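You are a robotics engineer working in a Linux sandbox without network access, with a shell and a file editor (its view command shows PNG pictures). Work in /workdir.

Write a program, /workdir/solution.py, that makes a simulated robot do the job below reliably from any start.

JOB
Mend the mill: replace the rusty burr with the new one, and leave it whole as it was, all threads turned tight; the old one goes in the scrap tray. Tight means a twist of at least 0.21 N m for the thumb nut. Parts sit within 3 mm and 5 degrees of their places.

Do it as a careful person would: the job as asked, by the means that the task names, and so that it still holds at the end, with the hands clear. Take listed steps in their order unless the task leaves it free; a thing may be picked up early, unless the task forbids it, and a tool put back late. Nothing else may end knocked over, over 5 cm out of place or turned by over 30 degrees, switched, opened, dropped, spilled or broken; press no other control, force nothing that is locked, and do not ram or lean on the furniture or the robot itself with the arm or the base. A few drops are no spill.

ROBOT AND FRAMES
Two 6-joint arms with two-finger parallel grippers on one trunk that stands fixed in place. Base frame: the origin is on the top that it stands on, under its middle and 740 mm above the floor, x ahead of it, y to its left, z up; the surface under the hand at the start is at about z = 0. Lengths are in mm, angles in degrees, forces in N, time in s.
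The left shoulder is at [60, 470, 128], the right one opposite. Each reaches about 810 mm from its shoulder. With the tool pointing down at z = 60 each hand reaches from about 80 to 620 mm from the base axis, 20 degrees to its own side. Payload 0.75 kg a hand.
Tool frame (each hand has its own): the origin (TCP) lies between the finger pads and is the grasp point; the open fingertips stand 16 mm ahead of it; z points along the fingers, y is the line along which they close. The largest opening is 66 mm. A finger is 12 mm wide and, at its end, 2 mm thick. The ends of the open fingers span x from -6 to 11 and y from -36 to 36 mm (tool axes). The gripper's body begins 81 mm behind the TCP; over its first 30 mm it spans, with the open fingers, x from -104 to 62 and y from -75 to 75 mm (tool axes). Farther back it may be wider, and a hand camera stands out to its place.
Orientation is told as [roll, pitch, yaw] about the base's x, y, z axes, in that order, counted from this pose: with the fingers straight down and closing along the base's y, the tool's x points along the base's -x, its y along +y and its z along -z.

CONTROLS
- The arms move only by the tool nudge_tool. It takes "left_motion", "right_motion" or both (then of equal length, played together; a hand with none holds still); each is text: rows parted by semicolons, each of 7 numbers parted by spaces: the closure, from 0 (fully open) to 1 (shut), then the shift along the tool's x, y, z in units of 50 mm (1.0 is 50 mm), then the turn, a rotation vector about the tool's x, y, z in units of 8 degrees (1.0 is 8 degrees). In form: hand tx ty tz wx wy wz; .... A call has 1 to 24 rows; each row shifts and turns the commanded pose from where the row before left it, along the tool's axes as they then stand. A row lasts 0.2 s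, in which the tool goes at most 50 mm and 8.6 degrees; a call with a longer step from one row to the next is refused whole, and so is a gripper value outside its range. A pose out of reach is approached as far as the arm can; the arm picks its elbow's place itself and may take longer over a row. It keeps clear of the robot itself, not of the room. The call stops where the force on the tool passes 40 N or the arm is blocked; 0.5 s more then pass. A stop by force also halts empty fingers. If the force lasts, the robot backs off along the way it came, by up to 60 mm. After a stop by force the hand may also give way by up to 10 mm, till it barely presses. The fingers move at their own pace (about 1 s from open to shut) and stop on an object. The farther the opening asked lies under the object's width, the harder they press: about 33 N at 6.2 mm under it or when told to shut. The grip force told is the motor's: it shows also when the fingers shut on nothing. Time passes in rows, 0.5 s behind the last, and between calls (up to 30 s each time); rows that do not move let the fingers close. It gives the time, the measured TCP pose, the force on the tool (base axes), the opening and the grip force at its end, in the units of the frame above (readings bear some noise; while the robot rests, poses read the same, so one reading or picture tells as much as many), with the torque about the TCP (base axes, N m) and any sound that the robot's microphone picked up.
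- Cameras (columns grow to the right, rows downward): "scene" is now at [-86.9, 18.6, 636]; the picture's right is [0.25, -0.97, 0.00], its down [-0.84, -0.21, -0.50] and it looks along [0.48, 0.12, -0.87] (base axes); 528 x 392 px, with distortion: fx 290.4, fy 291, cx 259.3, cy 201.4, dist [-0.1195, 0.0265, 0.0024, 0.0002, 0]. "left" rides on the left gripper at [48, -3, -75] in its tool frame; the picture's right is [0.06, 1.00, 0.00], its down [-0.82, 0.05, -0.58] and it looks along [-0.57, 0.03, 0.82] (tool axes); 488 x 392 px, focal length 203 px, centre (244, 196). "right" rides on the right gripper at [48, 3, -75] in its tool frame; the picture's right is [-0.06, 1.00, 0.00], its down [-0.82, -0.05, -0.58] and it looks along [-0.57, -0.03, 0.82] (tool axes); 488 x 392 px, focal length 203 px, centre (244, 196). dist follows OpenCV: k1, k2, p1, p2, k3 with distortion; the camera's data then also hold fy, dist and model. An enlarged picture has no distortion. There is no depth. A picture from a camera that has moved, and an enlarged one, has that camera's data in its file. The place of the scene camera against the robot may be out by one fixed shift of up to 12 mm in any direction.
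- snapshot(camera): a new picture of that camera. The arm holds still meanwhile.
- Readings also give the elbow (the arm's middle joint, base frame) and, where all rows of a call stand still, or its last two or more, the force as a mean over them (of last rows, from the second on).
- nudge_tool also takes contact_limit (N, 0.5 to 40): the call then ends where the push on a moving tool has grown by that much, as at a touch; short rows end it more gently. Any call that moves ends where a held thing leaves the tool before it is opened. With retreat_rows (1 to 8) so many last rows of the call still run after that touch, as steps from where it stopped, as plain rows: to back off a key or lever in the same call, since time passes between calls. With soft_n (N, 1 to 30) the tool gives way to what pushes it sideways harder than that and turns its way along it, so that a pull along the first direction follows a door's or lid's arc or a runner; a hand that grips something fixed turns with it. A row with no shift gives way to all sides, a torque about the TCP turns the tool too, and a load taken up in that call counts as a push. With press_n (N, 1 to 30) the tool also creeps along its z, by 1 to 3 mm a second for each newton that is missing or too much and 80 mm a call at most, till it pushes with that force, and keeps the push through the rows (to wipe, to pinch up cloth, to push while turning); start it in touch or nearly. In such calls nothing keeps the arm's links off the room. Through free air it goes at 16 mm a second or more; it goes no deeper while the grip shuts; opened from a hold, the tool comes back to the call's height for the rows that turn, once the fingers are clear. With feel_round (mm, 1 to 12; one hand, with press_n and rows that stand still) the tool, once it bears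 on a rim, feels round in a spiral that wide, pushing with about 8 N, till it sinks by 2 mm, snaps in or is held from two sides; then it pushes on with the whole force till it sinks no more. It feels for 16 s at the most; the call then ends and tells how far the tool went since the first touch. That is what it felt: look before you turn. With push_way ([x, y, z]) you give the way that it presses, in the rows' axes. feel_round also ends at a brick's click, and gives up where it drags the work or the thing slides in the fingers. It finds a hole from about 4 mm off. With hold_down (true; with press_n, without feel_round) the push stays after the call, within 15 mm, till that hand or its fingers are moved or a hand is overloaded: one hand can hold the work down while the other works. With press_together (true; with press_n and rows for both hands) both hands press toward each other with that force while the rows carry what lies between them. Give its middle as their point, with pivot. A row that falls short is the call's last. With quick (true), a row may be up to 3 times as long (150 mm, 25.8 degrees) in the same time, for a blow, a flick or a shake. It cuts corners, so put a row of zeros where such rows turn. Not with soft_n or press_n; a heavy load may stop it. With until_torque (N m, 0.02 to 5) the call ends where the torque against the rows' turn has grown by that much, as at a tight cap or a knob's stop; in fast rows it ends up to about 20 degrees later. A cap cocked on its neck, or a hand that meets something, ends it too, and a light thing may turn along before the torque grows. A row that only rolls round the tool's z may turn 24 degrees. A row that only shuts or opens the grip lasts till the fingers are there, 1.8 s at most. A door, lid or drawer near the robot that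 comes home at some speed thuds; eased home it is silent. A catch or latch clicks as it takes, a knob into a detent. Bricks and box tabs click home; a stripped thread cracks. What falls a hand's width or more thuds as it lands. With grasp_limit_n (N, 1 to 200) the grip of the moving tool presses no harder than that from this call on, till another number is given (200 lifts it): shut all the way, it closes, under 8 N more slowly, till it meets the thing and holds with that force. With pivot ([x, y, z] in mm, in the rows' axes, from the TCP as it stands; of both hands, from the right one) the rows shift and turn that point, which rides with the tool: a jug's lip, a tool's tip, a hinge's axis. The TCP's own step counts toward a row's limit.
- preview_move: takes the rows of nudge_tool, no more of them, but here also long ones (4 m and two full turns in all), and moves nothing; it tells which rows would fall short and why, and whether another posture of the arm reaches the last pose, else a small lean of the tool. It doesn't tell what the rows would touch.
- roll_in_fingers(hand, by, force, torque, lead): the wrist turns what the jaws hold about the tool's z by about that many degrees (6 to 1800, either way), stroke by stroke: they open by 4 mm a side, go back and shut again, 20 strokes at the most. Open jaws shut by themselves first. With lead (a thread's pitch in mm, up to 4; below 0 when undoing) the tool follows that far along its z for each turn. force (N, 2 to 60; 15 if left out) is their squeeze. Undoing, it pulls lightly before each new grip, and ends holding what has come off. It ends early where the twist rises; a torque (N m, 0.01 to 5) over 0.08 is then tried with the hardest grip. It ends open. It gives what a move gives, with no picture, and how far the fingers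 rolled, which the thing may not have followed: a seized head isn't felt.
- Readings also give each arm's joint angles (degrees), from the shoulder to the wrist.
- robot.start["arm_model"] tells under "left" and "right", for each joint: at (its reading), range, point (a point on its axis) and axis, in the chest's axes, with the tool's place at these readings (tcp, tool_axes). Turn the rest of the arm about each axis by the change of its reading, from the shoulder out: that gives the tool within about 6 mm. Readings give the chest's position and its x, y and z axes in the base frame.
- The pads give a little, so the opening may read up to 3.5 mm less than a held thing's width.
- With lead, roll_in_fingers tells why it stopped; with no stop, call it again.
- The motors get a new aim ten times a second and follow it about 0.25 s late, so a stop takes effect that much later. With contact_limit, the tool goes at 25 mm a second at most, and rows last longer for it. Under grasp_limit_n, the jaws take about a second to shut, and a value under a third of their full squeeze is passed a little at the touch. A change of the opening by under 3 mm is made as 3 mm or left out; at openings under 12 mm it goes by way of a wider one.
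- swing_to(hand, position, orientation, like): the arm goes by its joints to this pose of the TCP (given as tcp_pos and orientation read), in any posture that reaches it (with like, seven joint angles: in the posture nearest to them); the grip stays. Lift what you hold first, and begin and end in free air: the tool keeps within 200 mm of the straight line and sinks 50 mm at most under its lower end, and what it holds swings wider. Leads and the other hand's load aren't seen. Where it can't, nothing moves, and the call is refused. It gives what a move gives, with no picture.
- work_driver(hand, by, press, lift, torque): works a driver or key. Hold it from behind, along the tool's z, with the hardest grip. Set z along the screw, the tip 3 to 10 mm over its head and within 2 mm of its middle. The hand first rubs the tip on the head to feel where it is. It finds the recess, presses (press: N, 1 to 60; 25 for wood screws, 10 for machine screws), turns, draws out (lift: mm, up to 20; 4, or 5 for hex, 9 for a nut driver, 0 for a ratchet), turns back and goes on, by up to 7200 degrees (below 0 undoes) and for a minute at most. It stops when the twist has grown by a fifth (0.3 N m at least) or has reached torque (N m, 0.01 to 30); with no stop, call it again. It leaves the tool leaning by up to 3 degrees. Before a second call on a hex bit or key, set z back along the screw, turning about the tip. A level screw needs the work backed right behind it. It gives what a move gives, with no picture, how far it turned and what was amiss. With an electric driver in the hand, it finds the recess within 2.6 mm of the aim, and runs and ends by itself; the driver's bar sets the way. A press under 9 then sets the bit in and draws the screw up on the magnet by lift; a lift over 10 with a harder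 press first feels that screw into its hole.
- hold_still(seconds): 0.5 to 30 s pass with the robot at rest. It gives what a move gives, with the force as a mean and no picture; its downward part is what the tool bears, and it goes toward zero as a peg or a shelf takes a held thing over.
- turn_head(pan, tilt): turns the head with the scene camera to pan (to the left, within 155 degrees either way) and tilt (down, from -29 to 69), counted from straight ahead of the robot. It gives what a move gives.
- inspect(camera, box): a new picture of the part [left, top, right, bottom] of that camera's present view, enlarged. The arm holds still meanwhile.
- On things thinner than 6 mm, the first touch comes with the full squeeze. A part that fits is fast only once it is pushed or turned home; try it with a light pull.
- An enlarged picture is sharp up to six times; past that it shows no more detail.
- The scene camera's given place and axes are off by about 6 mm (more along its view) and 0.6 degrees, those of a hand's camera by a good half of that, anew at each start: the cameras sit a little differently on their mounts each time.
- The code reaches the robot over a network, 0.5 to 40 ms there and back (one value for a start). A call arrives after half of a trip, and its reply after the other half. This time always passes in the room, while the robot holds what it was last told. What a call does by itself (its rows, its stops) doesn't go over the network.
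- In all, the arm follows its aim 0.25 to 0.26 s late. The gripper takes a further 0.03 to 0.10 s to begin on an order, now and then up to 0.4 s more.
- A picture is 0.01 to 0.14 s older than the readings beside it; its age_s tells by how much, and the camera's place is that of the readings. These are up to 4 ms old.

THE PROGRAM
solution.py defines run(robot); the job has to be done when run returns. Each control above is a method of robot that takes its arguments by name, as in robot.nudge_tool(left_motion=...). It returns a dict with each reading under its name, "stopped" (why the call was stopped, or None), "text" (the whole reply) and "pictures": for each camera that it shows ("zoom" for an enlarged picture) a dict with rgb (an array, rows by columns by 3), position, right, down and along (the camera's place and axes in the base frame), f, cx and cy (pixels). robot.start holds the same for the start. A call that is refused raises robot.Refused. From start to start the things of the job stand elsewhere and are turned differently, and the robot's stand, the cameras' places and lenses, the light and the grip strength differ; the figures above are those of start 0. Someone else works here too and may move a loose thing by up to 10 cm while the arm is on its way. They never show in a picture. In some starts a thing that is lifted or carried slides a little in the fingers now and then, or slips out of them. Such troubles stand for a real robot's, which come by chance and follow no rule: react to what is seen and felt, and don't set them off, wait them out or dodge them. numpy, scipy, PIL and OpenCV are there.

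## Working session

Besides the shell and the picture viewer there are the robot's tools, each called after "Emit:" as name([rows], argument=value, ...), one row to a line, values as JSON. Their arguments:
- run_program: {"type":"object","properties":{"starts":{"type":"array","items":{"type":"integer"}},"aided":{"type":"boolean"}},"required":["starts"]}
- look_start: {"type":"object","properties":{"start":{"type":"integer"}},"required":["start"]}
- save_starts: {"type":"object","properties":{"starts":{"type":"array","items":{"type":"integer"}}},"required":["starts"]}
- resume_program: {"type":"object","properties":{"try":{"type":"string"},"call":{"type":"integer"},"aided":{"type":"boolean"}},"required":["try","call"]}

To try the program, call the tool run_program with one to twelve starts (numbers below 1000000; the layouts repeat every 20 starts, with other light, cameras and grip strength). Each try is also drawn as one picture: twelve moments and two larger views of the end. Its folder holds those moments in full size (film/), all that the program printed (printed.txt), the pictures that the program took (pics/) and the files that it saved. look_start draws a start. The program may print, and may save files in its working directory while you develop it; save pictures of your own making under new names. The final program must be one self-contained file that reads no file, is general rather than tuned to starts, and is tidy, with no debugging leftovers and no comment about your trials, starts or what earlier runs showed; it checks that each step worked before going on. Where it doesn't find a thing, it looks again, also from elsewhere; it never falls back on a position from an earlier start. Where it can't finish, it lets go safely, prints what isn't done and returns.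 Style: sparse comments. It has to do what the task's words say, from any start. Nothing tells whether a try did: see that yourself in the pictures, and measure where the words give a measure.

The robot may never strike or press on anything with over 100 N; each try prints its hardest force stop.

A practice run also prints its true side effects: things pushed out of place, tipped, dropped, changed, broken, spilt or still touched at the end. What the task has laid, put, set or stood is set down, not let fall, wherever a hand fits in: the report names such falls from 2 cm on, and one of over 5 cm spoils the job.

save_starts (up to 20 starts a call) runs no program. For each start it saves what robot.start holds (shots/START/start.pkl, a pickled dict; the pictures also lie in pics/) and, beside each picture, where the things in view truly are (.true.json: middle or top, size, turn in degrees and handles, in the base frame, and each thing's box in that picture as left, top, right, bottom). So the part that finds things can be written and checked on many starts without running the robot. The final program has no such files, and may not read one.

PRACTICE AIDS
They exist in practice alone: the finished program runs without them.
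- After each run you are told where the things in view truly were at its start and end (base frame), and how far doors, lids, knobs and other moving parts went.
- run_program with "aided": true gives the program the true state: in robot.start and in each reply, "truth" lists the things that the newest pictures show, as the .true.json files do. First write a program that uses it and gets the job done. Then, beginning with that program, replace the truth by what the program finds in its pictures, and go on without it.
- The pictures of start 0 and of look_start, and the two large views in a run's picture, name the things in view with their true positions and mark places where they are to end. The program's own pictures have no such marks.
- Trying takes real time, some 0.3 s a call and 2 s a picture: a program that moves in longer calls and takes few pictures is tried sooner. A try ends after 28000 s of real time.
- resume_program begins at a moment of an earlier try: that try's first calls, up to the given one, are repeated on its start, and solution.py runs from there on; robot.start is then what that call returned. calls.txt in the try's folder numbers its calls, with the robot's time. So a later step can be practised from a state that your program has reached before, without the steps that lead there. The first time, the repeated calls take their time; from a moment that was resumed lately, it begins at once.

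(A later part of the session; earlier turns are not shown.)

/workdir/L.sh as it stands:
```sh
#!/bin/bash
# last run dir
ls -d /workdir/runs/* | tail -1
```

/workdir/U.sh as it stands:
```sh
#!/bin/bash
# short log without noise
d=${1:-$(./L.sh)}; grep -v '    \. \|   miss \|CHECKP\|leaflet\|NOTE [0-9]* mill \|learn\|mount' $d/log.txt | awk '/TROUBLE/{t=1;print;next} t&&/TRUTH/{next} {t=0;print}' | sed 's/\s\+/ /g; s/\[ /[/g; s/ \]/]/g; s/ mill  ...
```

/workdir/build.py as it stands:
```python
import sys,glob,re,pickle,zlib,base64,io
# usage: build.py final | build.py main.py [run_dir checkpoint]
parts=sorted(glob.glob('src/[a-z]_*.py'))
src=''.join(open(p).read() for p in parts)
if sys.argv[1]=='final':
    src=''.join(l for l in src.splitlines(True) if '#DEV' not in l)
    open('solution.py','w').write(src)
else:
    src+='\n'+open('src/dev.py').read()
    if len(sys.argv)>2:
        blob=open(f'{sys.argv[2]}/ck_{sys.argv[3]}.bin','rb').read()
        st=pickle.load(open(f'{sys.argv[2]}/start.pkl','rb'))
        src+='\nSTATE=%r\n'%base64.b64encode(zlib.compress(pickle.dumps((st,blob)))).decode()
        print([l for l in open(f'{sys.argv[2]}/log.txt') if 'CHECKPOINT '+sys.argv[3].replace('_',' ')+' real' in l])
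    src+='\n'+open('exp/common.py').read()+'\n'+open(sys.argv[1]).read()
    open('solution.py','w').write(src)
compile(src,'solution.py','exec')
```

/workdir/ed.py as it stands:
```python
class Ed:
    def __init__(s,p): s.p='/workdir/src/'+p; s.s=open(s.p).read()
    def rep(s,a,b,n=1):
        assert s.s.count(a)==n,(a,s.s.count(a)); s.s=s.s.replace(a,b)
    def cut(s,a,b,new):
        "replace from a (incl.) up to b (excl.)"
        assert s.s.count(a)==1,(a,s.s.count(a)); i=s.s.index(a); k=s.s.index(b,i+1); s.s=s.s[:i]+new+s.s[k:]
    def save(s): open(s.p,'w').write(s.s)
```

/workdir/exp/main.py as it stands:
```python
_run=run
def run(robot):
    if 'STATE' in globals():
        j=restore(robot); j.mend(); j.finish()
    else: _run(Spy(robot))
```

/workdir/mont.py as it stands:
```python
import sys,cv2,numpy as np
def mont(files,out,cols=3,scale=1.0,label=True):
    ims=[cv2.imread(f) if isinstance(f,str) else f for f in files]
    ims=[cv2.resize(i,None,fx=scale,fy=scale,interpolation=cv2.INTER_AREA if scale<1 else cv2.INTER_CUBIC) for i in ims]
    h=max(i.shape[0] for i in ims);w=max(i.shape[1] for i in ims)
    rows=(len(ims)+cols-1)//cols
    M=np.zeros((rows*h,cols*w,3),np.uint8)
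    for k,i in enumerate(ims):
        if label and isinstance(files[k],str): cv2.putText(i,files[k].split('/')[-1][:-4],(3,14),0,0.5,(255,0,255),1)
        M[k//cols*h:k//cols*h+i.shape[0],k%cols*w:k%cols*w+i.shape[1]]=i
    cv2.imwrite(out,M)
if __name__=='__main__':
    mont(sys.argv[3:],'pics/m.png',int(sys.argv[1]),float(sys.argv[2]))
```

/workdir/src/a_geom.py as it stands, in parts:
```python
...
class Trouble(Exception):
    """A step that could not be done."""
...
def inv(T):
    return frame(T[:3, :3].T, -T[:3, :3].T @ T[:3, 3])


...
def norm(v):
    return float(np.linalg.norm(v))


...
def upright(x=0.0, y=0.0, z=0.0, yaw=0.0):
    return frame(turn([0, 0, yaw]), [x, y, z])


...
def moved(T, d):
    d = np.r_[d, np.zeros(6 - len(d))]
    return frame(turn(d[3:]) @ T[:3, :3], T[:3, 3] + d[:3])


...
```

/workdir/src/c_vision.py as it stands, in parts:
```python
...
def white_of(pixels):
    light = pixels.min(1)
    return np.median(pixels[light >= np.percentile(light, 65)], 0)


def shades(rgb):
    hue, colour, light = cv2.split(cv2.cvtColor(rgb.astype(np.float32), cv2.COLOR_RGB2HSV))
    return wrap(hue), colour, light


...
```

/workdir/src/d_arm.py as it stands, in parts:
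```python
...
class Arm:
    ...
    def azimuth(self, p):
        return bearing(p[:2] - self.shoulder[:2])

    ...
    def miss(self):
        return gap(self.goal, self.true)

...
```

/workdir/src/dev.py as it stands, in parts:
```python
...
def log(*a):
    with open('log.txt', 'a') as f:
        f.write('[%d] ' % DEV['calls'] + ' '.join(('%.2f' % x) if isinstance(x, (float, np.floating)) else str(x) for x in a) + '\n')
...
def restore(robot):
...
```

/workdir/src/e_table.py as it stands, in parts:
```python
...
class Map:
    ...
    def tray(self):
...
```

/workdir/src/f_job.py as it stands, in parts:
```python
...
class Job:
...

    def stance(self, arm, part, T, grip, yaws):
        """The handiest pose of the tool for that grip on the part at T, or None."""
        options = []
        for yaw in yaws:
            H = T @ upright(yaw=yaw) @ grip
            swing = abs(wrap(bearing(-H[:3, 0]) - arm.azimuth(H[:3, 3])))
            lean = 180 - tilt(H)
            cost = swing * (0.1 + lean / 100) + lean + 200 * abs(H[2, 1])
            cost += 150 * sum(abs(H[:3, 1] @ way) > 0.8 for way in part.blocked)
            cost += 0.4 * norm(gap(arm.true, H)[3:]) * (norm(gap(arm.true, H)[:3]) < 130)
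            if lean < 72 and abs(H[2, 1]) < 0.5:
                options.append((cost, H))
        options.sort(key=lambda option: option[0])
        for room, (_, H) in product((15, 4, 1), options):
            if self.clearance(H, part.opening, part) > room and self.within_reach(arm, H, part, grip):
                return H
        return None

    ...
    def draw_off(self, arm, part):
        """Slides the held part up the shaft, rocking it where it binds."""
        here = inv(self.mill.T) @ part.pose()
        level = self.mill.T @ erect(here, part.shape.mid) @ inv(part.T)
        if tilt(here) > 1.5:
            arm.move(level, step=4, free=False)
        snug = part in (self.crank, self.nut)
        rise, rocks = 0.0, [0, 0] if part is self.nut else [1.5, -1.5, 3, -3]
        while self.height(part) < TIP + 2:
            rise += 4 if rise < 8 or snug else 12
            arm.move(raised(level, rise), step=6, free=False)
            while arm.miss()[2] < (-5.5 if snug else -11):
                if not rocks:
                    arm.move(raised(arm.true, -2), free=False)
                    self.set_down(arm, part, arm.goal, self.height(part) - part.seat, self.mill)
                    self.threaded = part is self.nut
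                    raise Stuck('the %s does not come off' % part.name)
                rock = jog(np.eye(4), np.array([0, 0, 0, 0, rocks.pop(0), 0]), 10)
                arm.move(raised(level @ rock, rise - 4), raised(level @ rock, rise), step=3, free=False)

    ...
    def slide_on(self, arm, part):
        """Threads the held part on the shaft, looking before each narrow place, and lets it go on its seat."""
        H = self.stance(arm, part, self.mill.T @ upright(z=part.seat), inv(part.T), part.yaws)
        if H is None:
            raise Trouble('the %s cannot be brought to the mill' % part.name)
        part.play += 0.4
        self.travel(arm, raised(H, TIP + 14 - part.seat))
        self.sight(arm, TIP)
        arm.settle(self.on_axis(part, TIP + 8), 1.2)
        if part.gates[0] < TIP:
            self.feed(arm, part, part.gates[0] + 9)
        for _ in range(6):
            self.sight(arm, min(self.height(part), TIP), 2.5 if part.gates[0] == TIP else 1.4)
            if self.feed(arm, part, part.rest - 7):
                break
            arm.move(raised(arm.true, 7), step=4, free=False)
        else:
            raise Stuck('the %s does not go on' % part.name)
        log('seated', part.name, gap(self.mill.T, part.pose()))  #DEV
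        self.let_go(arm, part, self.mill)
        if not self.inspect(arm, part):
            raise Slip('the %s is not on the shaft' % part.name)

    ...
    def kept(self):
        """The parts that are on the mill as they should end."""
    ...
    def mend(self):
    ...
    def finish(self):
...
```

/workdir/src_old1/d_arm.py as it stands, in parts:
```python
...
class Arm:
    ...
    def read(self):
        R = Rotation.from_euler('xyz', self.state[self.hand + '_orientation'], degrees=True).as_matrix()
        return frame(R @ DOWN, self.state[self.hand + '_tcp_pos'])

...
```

```bash
cd /workdir && cat > t18.py <<'EOF'
import re,glob,sys
import numpy as np
def rows(d):
    out=[];last=None
    for l in open(d+'/log.txt'):
        m=re.match(r'\[(\d+)\]\s+\. ([lr]) ([\d.]+) \[([^\]]*)\] \[([^\]]*)\] F \[([^\]]*)\] tw (\S+) w (\S+) (\S+)',l)
        if m:
            last=dict(n=int(m[1]),h=m[2],p=np.array(m[4].split(),float),F=np.array(m[6].split(),float),w=float(m[8]),g=float(m[9]));continue
        m=re.match(r'\[(\d+)\]\s+miss \[([^\]]*)\] lag \[([^\]]*)\] (\w+)',l)
        if m and last:
            last['miss']=np.array(m[2].split(),float);last['free']=m[4]=='True';last['lag']=np.array(m[3].split(),float);out.append(last)
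    return out
if __name__=='__main__':
  for d in sorted(glob.glob(sys.argv[1])):
    R=rows(d);seg=[];segs=[]
    for a,b in zip(R,R[1:]):
        ga,gb=a['p'][2]-a['miss'][2],b['p'][2]-b['miss'][2]
        if not b['free'] and b['g']>15 and gb>ga+0.5 and b['p'][2]>100: seg.append(b)
        elif b['free'] and seg: segs.append(seg);seg=[]
    s=[]
    for seg in segs:
        if len(seg)<2: continue
        k=min(seg,key=lambda r:r['miss'][2]);sh=np.array([60,470 if k['h']=='l' else -470])
        s.append('w%.0f r%.0f m%.1f F%.0f/%.0f'%(k['w'],np.linalg.norm(k['p'][:2]-sh),k['miss'][2],k['F'][2],min(r['F'][2] for r in seg)))
    print(d[5:],' | '.join(s))
EOF
python3 t18.py 'runs/03[019]_*'
```

```text
030_start12 w26 r503 m-0.3 F-7/-7 | w20 r497 m-3.2 F-7/-7 | w3 r501 m0.4 F-9/-9 | w53 r499 m-8.8 F-10/-10 | w37 r496 m-5.4 F-9/-9
030_start2 w26 r482 m-0.5 F-6/-7 | w20 r478 m-4.2 F-2/-6 | w2 r482 m-2.5 F-5/-9 | w53 r478 m-7.3 F-7/-8 | w36 r473 m-4.6 F-7/-7 | w36 r476 m-5.8 F-8/-9
030_start3 w27 r459 m-0.9 F-6/-6 | w19 r459 m-1.9 F-8/-8 | w4 r466 m-1.9 F-6/-9 | w53 r457 m-5.0 F-8/-9 | w37 r454 m-2.9 F-7/-8
030_start5 w27 r422 m-2.7 F-6/-6 | w19 r423 m-1.9 F-5/-6 | w3 r426 m-1.3 F-6/-7 | w52 r420 m-4.6 F-8/-9 | w37 r544 m-11.9 F-7/-7
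030_start7 w27 r512 m-1.7 F-2/-6 | w19 r507 m-2.5 F-4/-6 | w2 r503 m-3.1 F-4/-8 | w53 r507 m-6.2 F-7/-8 | w36 r505 m-4.0 F-6/-8
030_start9 w26 r477 m-1.0 F-4/-4 | w20 r478 m-1.5 F-8/-8 | w2 r480 m-1.9 F-4/-9 | w53 r476 m-5.7 F-7/-8 | w37 r471 m-4.2 F-6/-10 | w52 r476 m-5.1 F-7/-8 | w52 r475 m-5.3 F-7/-8 | w52 r472 m-5.7 F-6/-9 | w52 r475 m-5.2 F-8/-8 | w52 r474 m-5.3 F-7/-8 | w52 r474 m-4.6 F-8/-8 | w52 r472 m-4.9 F-8/-8 | w52 r473 m-6.6 F-6/-8 | w52 r473 m-6.0 F-7/-9 | w52 r475 m-4.9 F-7/-7 | w52 r474 m-5.8 F-7/-8 | w52 r474 m-4.9 F-8/-8
031_start1 w27 r388 m-2.1 F-4/-5 | w20 r393 m-2.7 F-5/-6 | w2 r392 m-3.5 F-6/-7 | w54 r392 m-6.2 F-8/-8 | w37 r389 m-4.4 F-6/-9
031_start12 w27 r496 m-0.8 F-7/-7 | w20 r497 m-1.3 F-6/-6 | w3 r504 m-3.9 F-7/-8 | w53 r499 m-9.1 F-7/-8 | w37 r497 m-5.5 F-6/-8 | w2 r501 m-2.0 F-7/-9 | w2 r500 m-1.3 F-8/-10 | w2 r501 m-2.9 F3/-10 | w2 r501 m-2.7 F-3/-10 | w2 r501 m-2.2 F-7/-9 | w2 r499 m-2.9 F-6/-10 | w2 r501 m-3.6 F-3/-9 | w3 r502 m-3.5 F-7/-9 | w2 r503 m-3.4 F5/-10 | w2 r499 m-2.5 F0/-9 | w2 r501 m-3.5 F-8/-8 | w2 r500 m-2.6 F-8/-9 | w2 r500 m-2.2 F-9/-10 | w3 r501 m-3.5 F-4/-9 | w2 r500 m-3.5 F-4/-11 | w20 r495 m-6.2 F-8/-9 | w20 r494 m-1.8 F-5/-7 | w20 r492 m-4.4 F-7/-7 | w20 r494 m-4.5 F-5/-6 | w20 r492 m-2.2 F-6/-6 | w20 r485 m-7.1 F-3/-5 | w20 r489 m-3.0 F-6/-6 | w20 r478 m-6.6 F-11/-11 | w20 r488 m-6.1 F-9/-9
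031_start4 w27 r477 m1.6 F-4/-6 | w20 r478 m-0.4 F-5/-6 | w2 r478 m-0.1 F-6/-10 | w53 r478 m-7.0 F-8/-8 | w37 r478 m-4.8 F-7/-9 | w1 r497 m-0.6 F-4/-10 | w1 r495 m1.2 F-6/-10 | w3 r495 m-2.7 F-7/-10 | w1 r498 m-1.7 F-7/-10 | w3 r496 m-1.5 F-4/-10 | w1 r496 m0.3 F-10/-11 | w1 r497 m-1.8 F-8/-10 | w1 r501 m-3.1 F5/-11 | w1 r497 m-2.0 F-6/-10 | w20 r477 m-1.7 F-5/-7 | w20 r472 m-7.0 F-5/-10 | w20 r475 m-1.6 F-6/-6 | w20 r470 m-0.9 F-5/-6 | w20 r465 m1.0 F-6/-7 | w20 r468 m-3.1 F1/-6 | w20 r467 m-5.5 F-5/-7 | w20 r464 m-5.0 F-7/-8 | w20 r463 m-7.1 F-6/-7 | w26 r463 m-5.2 F-6/-6 | w26 r464 m-6.5 F-20/-20 | w26 r463 m-0.3 F-5/-5 | w27 r469 m-4.1 F2/-6 | w27 r470 m-0.1 F-5/-6
031_start6 w26 r449 m-0.5 F-4/-4 | w20 r449 m-2.5 F1/-6 | w3 r456 m-0.8 F-6/-8 | w53 r452 m-6.7 F-7/-8 | w37 r449 m-5.5 F-8/-8 | w3 r462 m-2.2 F-6/-8 | w20 r452 m-1.4 F-4/-6 | w20 r456 m-2.8 F-5/-6
031_start7 w26 r506 m0.9 F-6/-6 | w19 r507 m-0.1 F-5/-6 | w2 r503 m-1.2 F-6/-8 | w53 r507 m-7.5 F-6/-7 | w36 r503 m-6.0 F-6/-7 | w36 r505 m-5.5 F-8/-9 | w52 r509 m-6.8 F-6/-7
031_start9 w27 r470 m-1.3 F-4/-4 | w20 r478 m-2.5 F-5/-6 | w2 r471 m-2.3 F-4/-8 | w53 r472 m-8.8 F-10/-10 | w37 r470 m-4.5 F-7/-8
039_start1 w27 r388 m-1.8 F-5/-5 | w20 r393 m-1.3 F-5/-5 | w2 r393 m-4.1 F-6/-7 | w54 r391 m-5.5 F-8/-8 | w37 r388 m-2.8 F-6/-8
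039_start12 w27 r497 m-1.3 F-5/-7 | w20 r497 m-0.3 F-2/-6 | w2 r501 m-3.0 F-7/-10 | w53 r497 m-7.6 F-7/-8 | w37 r496 m-5.3 F-8/-9 | w20 r497 m-2.3 F-6/-6
039_start24 w27 r474 m-3.3 F-0/-5 | w20 r474 m-0.3 F-6/-6 | w2 r473 m-2.2 F-7/-10 | w52 r473 m-7.1 F-8/-9 | w36 r471 m-6.8 F-7/-7
039_start25 w26 r397 m-1.2 F-4/-5 | w20 r402 m-2.8 F-4/-6 | w2 r406 m-2.8 F-7/-8 | w53 r401 m-5.8 F-7/-9 | w37 r562 m-11.1 F-6/-8
039_start28 w27 r398 m-2.1 F-4/-4 | w20 r402 m-2.0 F-5/-6 | w2 r404 m-4.0 F-6/-7 | w54 r401 m-5.4 F-7/-8 | w36 r396 m-3.2 F-7/-8
039_start30 w26 r423 m-2.8 F0/-4 | w20 r428 m-2.6 F-4/-6 | w2 r437 m-4.0 F-5/-6 | w53 r425 m-5.9 F-7/-8 | w37 r421 m-3.4 F-8/-9
039_start31 w27 r485 m-0.8 F-6/-6 | w19 r486 m-1.1 F-7/-7 | w2 r493 m-2.1 F-7/-9 | w53 r491 m-6.5 F-8/-9 | w36 r484 m-4.9 F-7/-8
039_start33 w26 r411 m-1.2 F-5/-5 | w20 r417 m-2.5 F-4/-5 | w1 r418 m-2.6 F-5/-7 | w54 r416 m-5.9 F-8/-8 | w37 r578 m-11.9 F-2/-7 | w36 r579 m-9.5 F-7/-8
```

```bash
cd /workdir && cat > /tmp/e2.py <<'EOF'
from ed import Ed
e=Ed('f_job.py')
e.rep("            while arm.miss()[2] < (-5.5 if snug else -11):","            while arm.miss()[2] < (-5.5 if snug else -16) or arm.force[2] < -14:")
e.rep('''    def stance(self, arm, part, T, grip, yaws):
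        """The handiest pose of the tool for that grip on the part at T, or None."""
''','''    def stance(self, arm, part, T, grip, yaws, leeway=0):
        """The handiest pose of the tool for that grip on the part at T, or None; yaw 0 gets the leeway."""
''')
e.rep("arm.azimuth(H[:3, 3])))\n            lean","arm.azimuth(H[:3, 3]))) - leeway * (yaw == 0)\n            lean")
e.rep("""        H = self.stance(arm, part, self.mill.T @ upright(z=part.seat), inv(part.T), part.yaws)
        if H is None:
            raise Trouble('the %s cannot be brought""","""        H = self.stance(arm, part, self.mill.T @ upright(z=part.seat), inv(part.T), part.yaws, 25)
        if H is None:
            raise Trouble('the %s cannot be brought""")
e.save()
EOF
python3 /tmp/e2.py && grep -n "leeway" src/f_job.py && cat mkdrop.sh && ls runs/039_start24/ck_* | sed 's/.*ck_//' | sort -V | tr '\n' ' ' && grep -n "CHECKPOINT\|TROUBLE\|seated\|down " runs/039_start24/log.txt | cut -c1-90
```

```text
125:    def stance(self, arm, part, T, grip, yaws, leeway=0):
126:        """The handiest pose of the tool for that grip on the part at T, or None; yaw 0 gets the leeway."""
130:            swing = abs(wrap(bearing(-H[:3, 0]) - arm.azimuth(H[:3, 3]))) - leeway * (yaw == 0)
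#!/bin/bash
# mkdrop.sh run step "PLAN"
(echo "SEED=${4:-1}; PLAN=$3; FIRST=\"$5\""; cat exp/drop_t.py) > exp/drop.py; python3 build.py exp/drop.py $1 $2
step0.bin step5.bin step75.bin step83.bin step98.bin step115.bin step130.bin step149.bin step162.bin step182.bin step196.bin step218.bin step233.bin step262.bin step304.bin step308.bin step313.bin step320.bin step355.bin step364.bin step394.bin step401.bin step426.bin step435.bin step453.bin step565.bin step569.bin 3:[0] CHECKPOINT step0 real 0
10:[5] CHECKPOINT step5 real 8
117:[75] CHECKPOINT step75 real 169
131:[83] CHECKPOINT step83 real 180
153:[96] down thumb nut [  40.58 -154.25   -0.06] 0.39
158:[98] CHECKPOINT step98 real 213
186:[115] CHECKPOINT step115 real 239
208:[128] down crank [ 138.33 -268.75   -0.41] 0.35
213:[130] CHECKPOINT step130 real 269
246:[149] CHECKPOINT step149 real 298
265:[160] down hopper [  10.86 -241.94    0.65] 0.46
270:[162] CHECKPOINT step162 real 347
305:[182] CHECKPOINT step182 real 391
326:[194] down ring burr [ 357.68 -378.6     0.24] 0.74
331:[196] CHECKPOINT step196 real 449
369:[218] CHECKPOINT step218 real 494
392:[231] down rusty burr [ 339.5  -208.58    3.8 ] 0.30
397:[233] CHECKPOINT step233 real 526
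441:[262] CHECKPOINT step262 real 584
513:[299] seated new burr [-0.24 -0.95 97.35 -0.13  0.19 48.87]
524:[304] CHECKPOINT step304 real 668
531:[308] TROUBLE Awkward the ring burr is not where it was ring burr
539:[308] CHECKPOINT step308 real 680
545:[313] CHECKPOINT step313 real 692
557:[320] CHECKPOINT step320 real 707
614:[350] seated ring burr [ -0.13   1.35  92.95   0.42  -1.26 139.13]
625:[355] CHECKPOINT step355 real 780
641:[364] CHECKPOINT step364 real 794
688:[389] seated hopper [  1.19   1.17 121.13   0.48  -0.41   0.45]
699:[394] CHECKPOINT step394 real 846
711:[401] CHECKPOINT step401 real 856
745:[420] seated crank [  0.27  -0.25 178.56  -0.11   0.13  -0.07]
757:[426] CHECKPOINT step426 real 903
773:[435] CHECKPOINT step435 real 917
797:[448] seated thumb nut [   0.28    0.66  194.62    0.35    0.66 -158.84]
808:[453] CHECKPOINT step453 real 950
991:[565] CHECKPOINT step565 real 1243
992:[565] CHECKPOINT step565 real 1243
998:[569] CHECKPOINT step569 real 1255
```

```bash
cd /workdir && cat > exp/astray.py <<'EOF'
def run(robot):
    j=restore(robot)
    j.tray.T=moved(j.tray.T,[-50,70,0,0,0,25])
    step=j.step; done=set()
    def st():
        if j.new.on in j.arms and 'a' not in done:
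            done.add('a'); j.mill.T=moved(j.mill.T,[60,60,0,0,0,20]); log('FAKE mill a')
        if j.hopper.on in j.arms and 'c' not in done:
            done.add('c'); j.mill.T=moved(j.mill.T,[20,-15,0,0,0,-10]); log('FAKE mill c')
        if j.nut in j.kept() and 'b' not in done:
            done.add('b'); j.mill.T=moved(j.mill.T,[30,-85,0,0,0,-25]); log('FAKE mill b')
        return step()
    globals()['checkpoint']=lambda *a: None
    j.step=st
    j.mend(); j.finish()
EOF
python3 build.py exp/astray.py runs/039_start24 step196
```

```text
['[196] CHECKPOINT step196 real 449\n']
```

Emit:
resume_program(try="039_start24", call=196, aided=true)

```text
start 24: the program ran to its end; ended at 905 s after 390 calls; force stops 0; side effects: none; picture: runs/040_start24/film.png
truly, at the start (base frame, mm): coffee mill middle [208.0, -21.0, 99.0], turned -67.0 degrees; new burr middle [292.0, 152.0, 23.0], turned 14.0 degrees; ring burr middle [208.0, -21.0, 110.0], turned -67.0 degrees; bean hopper middle [208.0, -21.0, 145.0], turned -67.0 degrees; mill crank middle [224.0, -59.0, 196.0], turned -67.0 degrees; thumb nut middle [208.0, -21.0, 196.0], turned -67.0 degrees; rusty burr middle [208.0, -21.0, 111.0], turned -67.0 degrees; mill scrap top [340.0, -211.0, 4.0], turned -71.0 degrees; scrap tray middle [340.0, -211.0, 12.0], turned -71.0 degrees; coffee mill leaflet middle [556.0, -159.0, 133.0], turned -96.0 degrees; spare part board middle [295.0, 170.0, 5.0], turned -90.0 degrees
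truly, at the end (base frame, mm): coffee mill middle [207.0, -21.0, 99.0], turned -67.0 degrees; new burr middle [207.0, -21.0, 111.0], turned -3.0 degrees; ring burr middle [207.0, -21.0, 110.0], turned -42.0 degrees; bean hopper middle [207.0, -22.0, 145.0], turned -69.0 degrees; mill crank middle [224.0, -59.0, 196.0], turned -67.0 degrees; thumb nut middle [207.0, -21.0, 196.0], turned 133.0 degrees; rusty burr middle [340.0, -210.0, 18.0], turned -113.0 degrees; mill scrap top [341.0, -210.0, 4.0], turned -71.0 degrees; small yellow t-shirt middle [348.0, -611.0, 32.0], its own corners (two of the hem, then the upper outer ends) [[269.0, -615.0, 1.0], [341.0, -607.0, 1.0], [397.0, -709.0, 1.0], [294.0, -534.0, 1.0]], the middle of its top edge [432.0, -633.0, 5.0], 21% lying open; scrap tray middle [341.0, -210.0, 12.0], turned -71.0 degrees; spare part board middle [295.0, 170.0, 5.0], turned -90.0 degrees; coffee mill leaflet middle [556.0, -159.0, 133.0], turned -96.0 degrees
the mill is not where it was
the ring burr is not where it was
the mill is not where it was
The mill is mended.
```

```bash
cd /workdir && ./U.sh runs/040_start24 120 | grep -v "TRUTH\|tighten" | head -70
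```

```text
[200] NOTE 20 sight all 0.81 mil 0.84 sha 0.76 rus 0.64 [209.13 -19.19 0.26] [-0.08 -0.04 -66.82] rusty burr [0.4 -0.2 9
[203] NOTE 21 sight all 0.80 mil 0.86 sha 0.76 rus 0.59 [209.15 -18.77 -0.05] [-0.03 -0.02 -66.85] rusty burr [0.3 -0.2 
[219] NOTE 22 tray 1.58 0.83 [50.39 -73.7 -0.09 0. 0. -25.61]
[221] NOTE 23 tray 0.92 0.84 [0.57 2.92 -0.4 0. 0. -0.19]
[224] held rusty burr 0.87 [-0.28 0.05 1.39 -0.05 1.26 0.03] at [8.76 0.05 20.46]
[232] down rusty burr [340.24 -207.83 4.01] 0.69
[243] NOTE 26 sight all 0.78 mil 0.78 sha 0.72 [233.04 5.97 -3.34] [3.12 0.37 -61.82]
[246] NOTE 27 sight all 0.82 mil 0.84 sha 0.71 [206.65 -18.95 0.16] [-0.66 0.62 -67.]
[249] NOTE 28 sight all 0.86 mil 0.89 sha 0.66 [208.36 -17.51 1.01] [0.03 0.33 -66.75]
[256] NOTE 30 locate new burr 0.68 [292.53 155.21 8.34] 0.32
[259] NOTE 31 locate new burr 0.71 [293.09 155.09 8.19] 0.59
[264] FAKE mill a
[267] held new burr 0.79 [-0.58 0.1 0.51 0.07 -0.33 -0.05] at [9.39 0.1 19.99]
[267] NOTE 32 sight all 0.09 mil 0.08 sha 0.11 [264.4 42.82 8.72] [0.4 0.01 -46.38]
[269] held new burr 0.80 [0.04 -0.01 -0.06 0.02 0.02 -0.01] at [9.42 0.09 19.93]
[269] NOTE 33 sight all 0.18 mil 0.15 sha 0.24 [254.76 10.38 7.51] [-6.46 0.36 -57.26]
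[269] TROUBLE Astray the mill is not where it was new burr
[277] held new burr 0.82 [0.72 0.02 0.05 -0.19 4.61 0.13] at [10.15 0.12 19.97]
[277] NOTE 35 sight all 0.84 mil 0.88 sha 0.74 [209.12 -17.08 -0.26] [0.06 0.12 -66.66]
[280] held new burr 0.80 [-0.02 -0.12 0.03 0.2 0. -0.16] at [10.12 -0.01 20.]
[280] NOTE 36 sight all 0.82 mil 0.89 sha 0.73 [209.49 -17.42 -0.5] [0.03 0.1 -66.63]
[291] bears new burr 2.20 0 [-0.53 0.44] [0.14 0.25 178.06 -0.14 -0.04 50.56]
[312] bears new burr 4.12 1 [-0.53 0.44] [-0.26 -1.23 96.84 -0.85 0.1 50.55]
[312] seated new burr [-0.26 -1.23 96.84 -0.85 0.1 50.55]
[317] NOTE 37 sight all 0.84 mil 0.86 sha 0.74 [209.48 -18.43 0.08] [-0.12 -0.14 -66.57]
[317] NOTE 38 inspect new burr 0.70 0.71 [1.26 0.54 97.17 0.61 -0.99 -0.] True
[321] NOTE 39 locate ring burr 0.05 [385.66 -392.03 0.02] 1.37
[321] NOTE 40 recognise ring burr 0.40 [470.19 -321.83 42.71] 117.72 
[321] TROUBLE Awkward the ring burr is not where it was ring burr
[326] NOTE 42 recognise ring burr 0.87 [359.13 -452.8 1.] 0.34 
[329] NOTE 43 locate ring burr 0.78 [359.85 -453.26 0.4] 0.76
[338] held ring burr 0.79 [-0.84 0. -0.11 0.11 0.03 -0.05] at [11.12 0. 24.34]
[338] NOTE 44 sight all 0.81 mil 0.81 sha 0.80 new 0.66 [208.89 -19.66 0.39] [-0.56 -0.27 -66.8]
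[356] held ring burr 0.81 [0.04 -0.01 0.01 -0. 0.09 0.] at [11.16 -0. 24.35]
[356] NOTE 45 sight all 0.80 mil 0.80 sha 0.76 new 0.00 [209.06 -18.73 0.37] [-0.08 -0.03 -66.88]
[364] bears ring burr 2.48 0 [-1.41 0.51] [-0.35 0.85 92.79 0.64 -0.53 138.53]
[364] seated ring burr [-0.35 0.85 92.79 0.64 -0.53 138.53]
[369] NOTE 46 sight all 0.76 mil 0.78 sha 0.72 new 0.49 [209.69 -18.06 -0.63] [0.09 -0.09 -67.03]
[369] NOTE 47 inspect ring burr 0.79 0.79 [0. -0.81 93.61 -0.04 -0.44 -0.] True
[372] NOTE 48 locate hopper 0.73 [10.78 -242.57 -0.73] 0.85
[378] held hopper 0.67 [0.66 0.28 0.06 0.08 -0.38 0.] at [3.46 50.78 53.48]
[378] FAKE mill c
[381] held hopper 0.68 [0.08 -0.38 -0.46 0.22 0.11 0.] at [3.54 50.4 53.02]
[383] held hopper 0.66 [-0.25 0.2 -0.84 -0.49 -0.13 -0.] at [3.29 50.6 52.18]
[383] NOTE 49 sight all 0.25 mil 0.20 sha 0.42 new 0.00 rin 0.13 [222.08 -33.53 0.39] [0.09 0.5 -77.26]
[385] held hopper 0.65 [-0.01 0.01 -0.02 -0.01 -0.02 0.] at [3.29 50.6 52.17]
[385] NOTE 50 sight all 0.54 mil 0.64 sha 0.46 new 0.11 rin 0.16 [206.07 -19.7 7.43] [1.62 4.15 -66.38]
[399] held hopper 0.63 [0. 0.34 1.04 -0.01 -0.05 0.] at [3.29 50.94 53.2]
[399] NOTE 51 sight all 0.37 mil 0.43 sha 0.35 new 0.19 rin 0.32 [212.22 -30.01 7.01] [-0.03 0.23 -66.74]
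[401] held hopper 0.63 [-0.1 0.06 -0.22 -0.14 -0.02 -0.] at [3.19 51.01 52.99]
[401] NOTE 52 sight all 0.77 mil 0.87 sha 0.67 new 0.63 rin 0.53 [207.93 -18.57 2.99] [-0.19 0.51 -66.65]
[404] bears hopper 2.51 0 [1.19 2.05] [2.49 2.75 131.55 1.16 -0.78 -9.43]
[407] bears hopper 2.28 1 [2.18 1.62] [-0.43 1.11 123.32 0.54 -0.27 -9.26]
[407] seated hopper [-0.43 1.11 123.32 0.54 -0.27 -9.26]
[412] NOTE 53 sight all 0.70 mil 0.69 sha 0.65 [209.56 -18.01 -0.13] [0.48 0.03 -66.95]
[412] NOTE 54 inspect hopper 0.76 0.76 [0.54 0.2 119.21 0.08 -0. -0.] True
[415] NOTE 55 locate crank 0.82 [138.31 -269.22 1.46] 0.24
[425] held crank 0.80 [-0.14 0.04 0.71 0.06 0.26 0.28] at [3.36 0.04 16.33]
[425] NOTE 56 sight all 0.77 mil 0.64 sha 0.42 hop 0.79 [209.56 -19.22 0.32] [-0.23 -0.4 -67.54]
[429] held crank 0.78 [-0.05 -0. 0.1 -0.31 0.03 -0.07] at [3.31 0.04 16.43]
[429] NOTE 57 sight all 0.75 mil 0.66 sha 0.45 hop 0.78 [209.3 -19.92 0.32] [-0.57 -0.61 -67.13]
[433] bears crank 2.52 0 [0.29 -0.49] [1.37 -0.24 196.76 -0.1 -0.52 -0.09]
[436] bears crank 2.68 1 [0.29 -0.49] [-0.16 0.13 194.63 0.07 -0.13 0.08]
[445] bears crank 4.08 2 [-0.27 -0.51] [0.55 -0.11 178.52 0.24 -0.27 0.04]
[445] seated crank [0.55 -0.11 178.52 0.24 -0.27 0.04]
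[451] NOTE 58 sight all 0.78 mil 0.75 sha 0.58 hop 0.79 [209.45 -17.43 -1.22] [0.29 -0.01 -66.81]
[451] NOTE 59 inspect crank 0.74 0.74 [-1.25 0.71 178.33 -2.94 3.95 0.64] True
[454] NOTE 60 locate thumb nut 0.75 [40.42 -154.23 -0.16] 0.45
[462] held thumb nut 0.83 [0.19 -0.02 -0.56 0.26 0.55 -0.] at [2.98 -0.02 17.42]
[462] NOTE 61 sight all 0.66 mil 0.60 sha 0.41 hop 0.69 cra 0.60 [210.62 -16.69 0.09] [0.95 -0.04 -67.28]
```

```bash
cd /workdir && cat > st.py <<'EOF'
import re,glob,sys
import numpy as np
for d in sorted(glob.glob(sys.argv[1])):
    try: t=open(d+'/log.txt').read()
    except: continue
    f=lambda p:np.array([float(x) for x in re.findall(p,t)]or[9])
    s=f(r'sight all (\S+)');tr=f(r'NOTE \d+ tray (\S+)');h=f(r'held \D+ (\d\.\d\d)');lo=f(r'locate \D+ (\d\.\d\d)');i=f(r'inspect \D+ (\d\.\d\d)');m=f(r'NOTE \d+ mill (\S+)');mo=f(r'mount (\S+)');le=f(r'leaflet (\S+)')
    rb=f(r'recognise rusty burr (\S+)')
    print(d[5:],'sight',np.sort(s)[:3],'tray',tr,'held',h.min(),'loc',np.sort(lo)[:2],'insp',i.min(),'mill',m.min(),'mount',mo,'leaf',le.min(),'rb',rb[-1])
EOF
python3 st.py 'runs/03[19]_*'
```

```text
031_start1 sight [0.68 0.69 0.7 ] tray [1.74] held 0.59 loc [0.11 0.17] insp 9 mill 0.74 mount [0.86 0.87] leaf 0.7 rb 9
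031_start12 sight [0.62 0.62 0.62] tray [0.87] held 0.4 loc [0.08 0.2 ] insp 0.39 mill 0.64 mount [0.92 0.92] leaf 0.67 rb 9Traceback (most recent call last):
  File "/workdir/st.py", line 7, in <module>
    s=f(r'sight all (\S+)');tr=f(r'NOTE \d+ tray (\S+)');h=f(r'held \D+ (\d\.\d\d)');lo=f(r'locate \D+ (\d\.\d\d)');i=f(r'inspect \D+ (\d\.\d\d)');m=f(r'NOTE \d+ mill (\S+)');mo=f(r'mount (\S+)');le=f(r'leaflet (\S+)')
                                                                                                                                                                                  ~^^^^^^^^^^^^^^^^
  File "/workdir/st.py", line 6, in <lambda>
    f=lambda p:np.array([float(x) for x in re.findall(p,t)]or[9])
                         ~~~~~^^^
ValueError: could not convert string to float: 'asked;'
```

```bash
cd /workdir && sed -i "s/r'mount (\\\\S+)'/r'NOTE \\\\d+ mount (\\\\S+)'/; s/r'leaflet (\\\\S+)'/r'\\\\] leaflet (\\\\S+)'/" st.py && python3 st.py 'runs/03[19]_*'
```

```text
031_start1 sight [0.68 0.69 0.7 ] tray [1.74] held 0.59 loc [0.11 0.17] insp 9 mill 0.74 mount [0.86 0.87] leaf 0.7 rb 9
031_start12 sight [0.62 0.62 0.62] tray [0.87] held 0.4 loc [0.08 0.2 ] insp 0.39 mill 0.64 mount [0.92 0.92] leaf 0.67 rb 9
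031_start4 sight [0.19 0.57 0.57] tray [1.03] held 0.43 loc [0.05 0.64] insp 0.62 mill 0.61 mount [0.9 0.9] leaf 0.77 rb 0.72
031_start6 sight [0.61 0.63 0.63] tray [1.68] held 0.55 loc [0.68 0.7 ] insp 0.63 mill 0.71 mount [0.9  0.88] leaf 0.67 rb 0.66
031_start7 sight [0.61 0.64 0.64] tray [0.9] held 0.39 loc [0.03 0.68] insp 0.69 mill 0.66 mount [0.82 0.85] leaf 0.56 rb 0.69
031_start9 sight [0.61 0.65 0.65] tray [1.61] held 0.72 loc [0.71 0.73] insp 0.64 mill 0.74 mount [0.9] leaf 0.62 rb 0.74
039_start1 sight [0.67 0.67 0.67] tray [1.71] held 0.63 loc [0.68 0.71] insp 0.66 mill 0.76 mount [0.86] leaf 0.74 rb 0.72
039_start12 sight [0.73 0.73 0.74] tray [0.87] held 0.66 loc [0.71 0.76] insp 0.71 mill 0.78 mount [0.91 0.92] leaf 0.77 rb 0.71
039_start24 sight [0.66 0.66 0.69] tray [0.93] held 0.59 loc [0.06 0.67] insp 0.73 mill 0.74 mount [0.91 0.9 ] leaf 0.74 rb 0.68
039_start25 sight [0.68 0.69 0.7 ] tray [1.73] held 0.68 loc [0.69 0.79] insp 0.65 mill 0.71 mount [0.87 0.88] leaf 0.75 rb 0.74
039_start28 sight [0.65 0.65 0.65] tray [1.76] held 0.5 loc [0.63 0.71] insp 0.65 mill 0.74 mount [0.91] leaf 0.79 rb 0.73
039_start30 sight [0.69 0.69 0.69] tray [1.45] held 0.6 loc [0.65 0.65] insp 0.58 mill 0.74 mount [0.92] leaf 0.77 rb 0.67
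039_start31 sight [0.64 0.66 0.71] tray [1.8] held 0.64 loc [0.64 0.66] insp 0.68 mill 0.78 mount [0.85 0.89] leaf 0.63 rb 0.75
039_start33 sight [0.66 0.66 0.66] tray [1.71] held 0.67 loc [0.68 0.71] insp 0.66 mill 0.68 mount [0.92 0.87] leaf 0.79 rb 0.71
```

```bash
cd /workdir && python3 mont.py 3 0.8 runs/039_start12/n*_tray.jpg runs/039_start24/n*_tray.jpg runs/031_start7/n*_tray.jpg runs/031_start4/n*_tray.jpg runs/039_start30/n*_tray.jpg runs/039_start31/n*_tray.jpg; grep -h "NOTE [0-9]* tray" runs/039_start{12,24,30,31}/log.txt
```

```text
[221] NOTE 22 tray 0.87 0.83 [ 2.64 -4.41 -0.78  0.    0.   -1.37]
[220] NOTE 22 tray 0.93 0.84 [ 0.58 -0.66 -0.78  0.    0.   -0.79]
[229] NOTE 23 tray 1.45 0.83 [ 2.16  2.12 -1.98  0.    0.    2.28]
[227] NOTE 22 tray 1.80 0.85 [ 0.58  0.38 -0.92  0.    0.   -1.24]
```

View /workdir/pics/m.png

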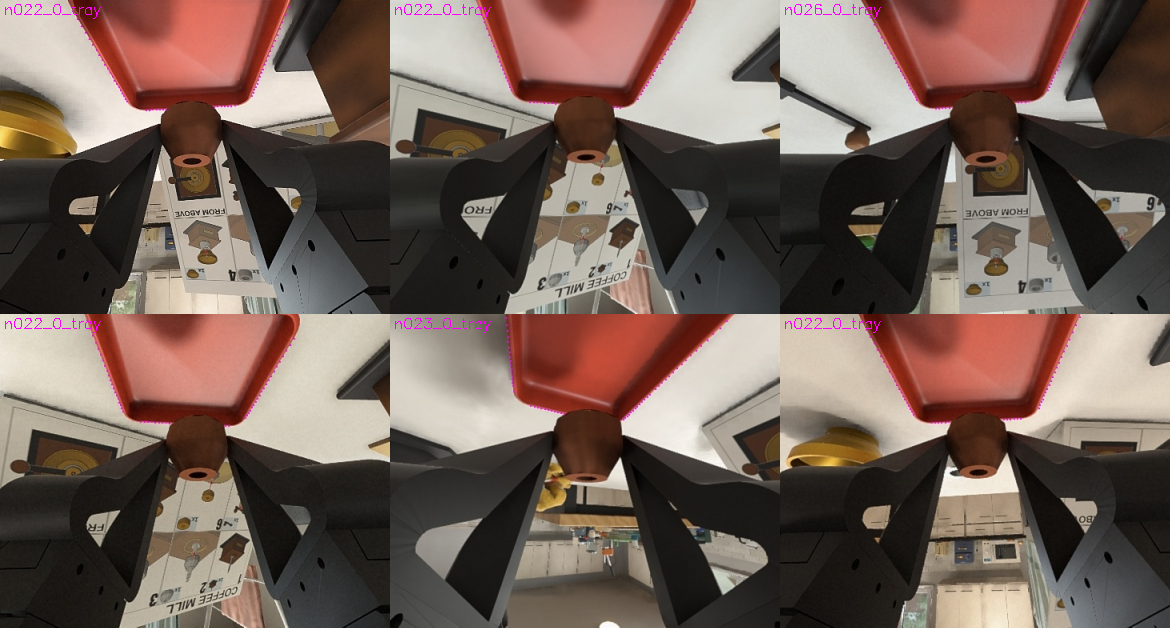

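```bash
cd /workdir && ls shots | sort -n | tr '\n' ' '; cat lib.py; python3 - <<'EOF'
from lib import *
import glob
for d in ['039_start12','039_start24','031_start7','031_start4','039_start30','039_start31']:
    f=glob.glob(f'runs/{d}/n*_0_tray.jpg')[0]
    im=cv2.imread(f)[:,:,::-1].astype(np.float32)
    w=white_of(im.reshape(-1,3))
    h,c,l=shades(im/w)
    sl=np.s_[60:110,200:280]
    print(d,w,np.percentile(h[sl],[5,95]),np.percentile(c[sl],[5,50,95]))
EOF
```

```text
0 1 2 3 4 5 6 7 8 9 10 11 12 13 14 15 16 17 18 19 import glob,pickle,cv2,numpy as np,os
_src=''.join(open(p).read() for p in sorted(glob.glob('/workdir/src/[a-z]_*.py')))
exec(compile(_src,'src','exec'))
exec(open('/workdir/src/dev.py').read())
def log(*a): print(*a)
from mont import mont
def load(run,n):
    if '/' not in str(run): run=glob.glob('/workdir/runs/%03d_*'%int(run))[0]
    r=pickle.load(open('%s/n%03d.pkl'%(run,n),'rb')); pics=[]
    for p in r['pics']:
        T=p['T']; pic=Picture(dict(rgb=cv2.imdecode(p['jpg'],1),f=p['f'],cx=p['c'][0]+.5,cy=p['c'][1]+.5,right=T[:3,0],down=T[:3,1],along=T[:3,2],position=T[:3,3]),T); pics.append(pic)
    st=pickle.load(open(run+'/start.pkl','rb'))['pictures']
    for p,pic in zip(r['pics'],pics):
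        cam='scene' if pic.w>500 else ['left','right'][int(np.argmin([norm(w[1][:3,3]-pic.T[:3,3]) for w in sorted(r['width'],key=lambda w:-w[1][1,3])]))]
        pic.white=p.get('white',white_of(st[cam]['rgb'].reshape(-1,3).astype(np.float32)))
    r['P']=pics; r['poses']=dict(r['things']+r['others'])
    r['fingers']=[Thing('fingers',finger_bulk(w[0]),w[1]) if isinstance(w,tuple) else Thing('fingers',finger_bulk(w),r['poses']['fingers']) for w in r['width']]
    return r
def bundle(build,x0,sig,widths=(4,2.5,1.5,1,1)):
    """build(x)-> list of (pics,things,others)"""
    names=list(x0); x=np.array([x0[n] for n in names],float); xs=x.copy(); prior=np.diag([sig[n]**-2. for n in names])
    def pts(x,masks=None):
        out=[];ms=[];k=0
        for pics,things,others in build(dict(zip(names,x))):
            for pic in pics:
                S=[]
                for t in things:
                    T=t.pose(); eye=apply(inv(T),pic.T[:3,3])
                    if masks is None: sc=pic.f/max(norm(eye-[0,0,t.shape.mid]),60)
                    else: sc=masks[k][1]
                    E=t.shape.edges(eye,sc); P=apply(T,E[:,:3]); uv=pic.project(P)
                    if masks is None:
                        m=pic.inside(uv)
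                        for o in list(things)+list(others):
                            Io=inv(o.pose()); m&=~o.shape.hides(apply(Io,pic.T[:3,3]),apply(Io,P))
                        ms.append((m,sc,uv))
                    else:
                        m=masks[k][0]
                        if len(m)!=len(uv): uv=masks[k][2]; E=np.zeros((len(m),6))
                    k+=1
                    al=unit(pic.project(apply(T,E[:,:3]+.1*E[:,3:]))-uv)
                    S.append(np.c_[np.zeros((len(uv),4)),uv,al[:,1],-al[:,0]][m])
                out.append((pic,np.vstack(S)))
        return out,ms
    for w in widths:
        V,ms=pts(x); S=np.vstack([s for _,s in V])
        met=[p.edges_across(s,int(3*w+2)) for p,s in V if len(s)]; at,st=(np.vstack([m[k] for m in met]) for k in (0,1))
        J=np.array([((np.vstack([s for _,s in pts(x+e,ms)[0]])[:,4:6]-S[:,4:6])*S[:,6:8]).sum(1) for e in 1e-4*np.eye(len(x))]).T/1e-4
        J[np.abs(J)>200]=0
        d=np.zeros(len(at))
        for _ in range(6):
            like=st*np.exp(-.5*((at-d[:,None])/w)**2); tot=like.sum(1)+1e-9; W=J.T*tot/(tot+.15)/(4*w*w); H=W@J+prior
            step=np.linalg.solve(H,W@((like*at).sum(1)/tot-d)-prior@(x-xs)); x=x+step; d=d+J@step
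    sd=np.sqrt(np.diag(np.linalg.inv(H)))
    print('match',like.max(1).mean())
    return dict(zip(names,x)),dict(zip(names,sd))
def posevars(x0,sig,name,spread):
    for k,s in enumerate(spread):
        if s: x0[name+'.%d'%k]=0; sig[name+'.%d'%k]=s
def posed(x,name,T,mid): return jog(T,np.array([x.get(name+'.%d'%k,0) for k in range(6)]),mid)
def box_lines(lo,hi):
    out=[]
    for ax in range(3):
        o=[k for k in range(3) if k!=ax]
        for a in (lo,hi):
            for b in (lo,hi):
                p=np.zeros(3);q=np.zeros(3);p[ax]=lo[ax];q[ax]=hi[ax];p[o[0]]=q[o[0]]=a[o[0]];p[o[1]]=q[o[1]]=b[o[1]]; out.append((p,q))
    return out
def ck(run,tag):
    import io
    if '/' not in str(run): run=glob.glob('/workdir/runs/%03d_*'%int(run))[0]
    class R: start=pickle.load(open(run+'/start.pkl','rb')); Refused=Exception
    class U(pickle.Unpickler):
        def persistent_load(s,pid): return R if pid=='robot' else globals()[pid[4:]]
    return U(io.BytesIO(zlib.decompress(open(run+'/ck_%s.bin'%tag,'rb').read()))).load()[0]
039_start12 [213. 182. 169.] [-1.97  5.72] [0.26 0.38 0.45]
039_start24 [207. 200. 191.] [-2.82  5.66] [0.27 0.3  0.6 ]
031_start7 [192. 172. 164.] [-1.18  6.01] [0.27 0.39 0.61]
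031_start4 [210. 198. 181.] [-0.35  4.64] [0.27 0.31 0.36]
039_start30 [191. 183. 172.] [2.93 8.65] [0.47 0.7  0.78]
039_start31 [211. 196. 177.] [1.83 5.86] [0.38 0.47 0.54]
```

Emit:
save_starts(starts=[1000,1001,1002,1003,1004,1005,1006,1007,1008,1009,1010,1011,1012,1013,1014,1015,1016,1017,1018,1019])

```text
shots/1000: start.pkl, pics/000_scene.true.json, pics/000_right.true.json, pics/000_left.true.json
shots/1001: start.pkl, pics/000_scene.true.json, pics/000_right.true.json, pics/000_left.true.json
shots/1002: start.pkl, pics/000_scene.true.json, pics/000_right.true.json, pics/000_left.true.json
shots/1003: start.pkl, pics/000_scene.true.json, pics/000_right.true.json, pics/000_left.true.json
shots/1004: start.pkl, pics/000_scene.true.json, pics/000_right.true.json, pics/000_left.true.json
shots/1005: start.pkl, pics/000_scene.true.json, pics/000_right.true.json, pics/000_left.true.json
shots/1006: start.pkl, pics/000_scene.true.json, pics/000_right.true.json, pics/000_left.true.json
shots/1007: start.pkl, pics/000_scene.true.json, pics/000_right.true.json, pics/000_left.true.json
shots/1008: start.pkl, pics/000_scene.true.json, pics/000_right.true.json, pics/000_left.true.json
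shots/1009: start.pkl, pics/000_scene.true.json, pics/000_right.true.json, pics/000_left.true.json
shots/1010: start.pkl, pics/000_scene.true.json, pics/000_right.true.json, pics/000_left.true.json
shots/1011: start.pkl, pics/000_scene.true.json, pics/000_right.true.json, pics/000_left.true.json
shots/1012: start.pkl, pics/000_scene.true.json, pics/000_right.true.json, pics/000_left.true.json
shots/1013: start.pkl, pics/000_scene.true.json, pics/000_right.true.json, pics/000_left.true.json
shots/1014: start.pkl, pics/000_scene.true.json, pics/000_right.true.json, pics/000_left.true.json
shots/1015: start.pkl, pics/000_scene.true.json, pics/000_right.true.json, pics/000_left.true.json
shots/1016: start.pkl, pics/000_scene.true.json, pics/000_right.true.json, pics/000_left.true.json
shots/1017: start.pkl, pics/000_scene.true.json, pics/000_right.true.json, pics/000_left.true.json
shots/1018: start.pkl, pics/000_scene.true.json, pics/000_right.true.json, pics/000_left.true.json
shots/1019: start.pkl, pics/000_scene.true.json, pics/000_right.true.json, pics/000_left.true.json
```

Emit:
save_starts(starts=[1020,1021,1022,1023,1024,1025,1026,1027,1028,1029,1030,1031,1032,1033,1034,1035,1036,1037,1038,1039])

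```text
shots/1020: start.pkl, pics/000_scene.true.json, pics/000_right.true.json, pics/000_left.true.json
shots/1021: start.pkl, pics/000_scene.true.json, pics/000_right.true.json, pics/000_left.true.json
shots/1022: start.pkl, pics/000_scene.true.json, pics/000_right.true.json, pics/000_left.true.json
shots/1023: start.pkl, pics/000_scene.true.json, pics/000_right.true.json, pics/000_left.true.json
shots/1024: start.pkl, pics/000_scene.true.json, pics/000_right.true.json, pics/000_left.true.json
shots/1025: start.pkl, pics/000_scene.true.json, pics/000_right.true.json, pics/000_left.true.json
shots/1026: start.pkl, pics/000_scene.true.json, pics/000_right.true.json, pics/000_left.true.json
shots/1027: start.pkl, pics/000_scene.true.json, pics/000_right.true.json, pics/000_left.true.json
shots/1028: start.pkl, pics/000_scene.true.json, pics/000_right.true.json, pics/000_left.true.json
shots/1029: start.pkl, pics/000_scene.true.json, pics/000_right.true.json, pics/000_left.true.json
shots/1030: start.pkl, pics/000_scene.true.json, pics/000_right.true.json, pics/000_left.true.json
shots/1031: start.pkl, pics/000_scene.true.json, pics/000_right.true.json, pics/000_left.true.json
shots/1032: start.pkl, pics/000_scene.true.json, pics/000_right.true.json, pics/000_left.true.json
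shots/1033: start.pkl, pics/000_scene.true.json, pics/000_right.true.json, pics/000_left.true.json
shots/1034: start.pkl, pics/000_scene.true.json, pics/000_right.true.json, pics/000_left.true.json
shots/1035: start.pkl, pics/000_scene.true.json, pics/000_right.true.json, pics/000_left.true.json
shots/1036: start.pkl, pics/000_scene.true.json, pics/000_right.true.json, pics/000_left.true.json
shots/1037: start.pkl, pics/000_scene.true.json, pics/000_right.true.json, pics/000_left.true.json
shots/1038: start.pkl, pics/000_scene.true.json, pics/000_right.true.json, pics/000_left.true.json
shots/1039: start.pkl, pics/000_scene.true.json, pics/000_right.true.json, pics/000_left.true.json
```

Emit:
save_starts(starts=[1040,1041,1042,1043,1044,1045,1046,1047,1048,1049,1050,1051,1052,1053,1054,1055,1056,1057,1058,1059])

```text
shots/1040: start.pkl, pics/000_scene.true.json, pics/000_right.true.json, pics/000_left.true.json
shots/1041: start.pkl, pics/000_scene.true.json, pics/000_right.true.json, pics/000_left.true.json
shots/1042: start.pkl, pics/000_scene.true.json, pics/000_right.true.json, pics/000_left.true.json
shots/1043: start.pkl, pics/000_scene.true.json, pics/000_right.true.json, pics/000_left.true.json
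shots/1044: start.pkl, pics/000_scene.true.json, pics/000_right.true.json, pics/000_left.true.json
shots/1045: start.pkl, pics/000_scene.true.json, pics/000_right.true.json, pics/000_left.true.json
shots/1046: start.pkl, pics/000_scene.true.json, pics/000_right.true.json, pics/000_left.true.json
shots/1047: start.pkl, pics/000_scene.true.json, pics/000_right.true.json, pics/000_left.true.json
shots/1048: start.pkl, pics/000_scene.true.json, pics/000_right.true.json, pics/000_left.true.json
shots/1049: start.pkl, pics/000_scene.true.json, pics/000_right.true.json, pics/000_left.true.json
shots/1050: start.pkl, pics/000_scene.true.json, pics/000_right.true.json, pics/000_left.true.json
shots/1051: start.pkl, pics/000_scene.true.json, pics/000_right.true.json, pics/000_left.true.json
shots/1052: start.pkl, pics/000_scene.true.json, pics/000_right.true.json, pics/000_left.true.json
shots/1053: start.pkl, pics/000_scene.true.json, pics/000_right.true.json, pics/000_left.true.json
shots/1054: start.pkl, pics/000_scene.true.json, pics/000_right.true.json, pics/000_left.true.json
shots/1055: start.pkl, pics/000_scene.true.json, pics/000_right.true.json, pics/000_left.true.json
shots/1056: start.pkl, pics/000_scene.true.json, pics/000_right.true.json, pics/000_left.true.json
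shots/1057: start.pkl, pics/000_scene.true.json, pics/000_right.true.json, pics/000_left.true.json
shots/1058: start.pkl, pics/000_scene.true.json, pics/000_right.true.json, pics/000_left.true.json
shots/1059: start.pkl, pics/000_scene.true.json, pics/000_right.true.json, pics/000_left.true.json
```

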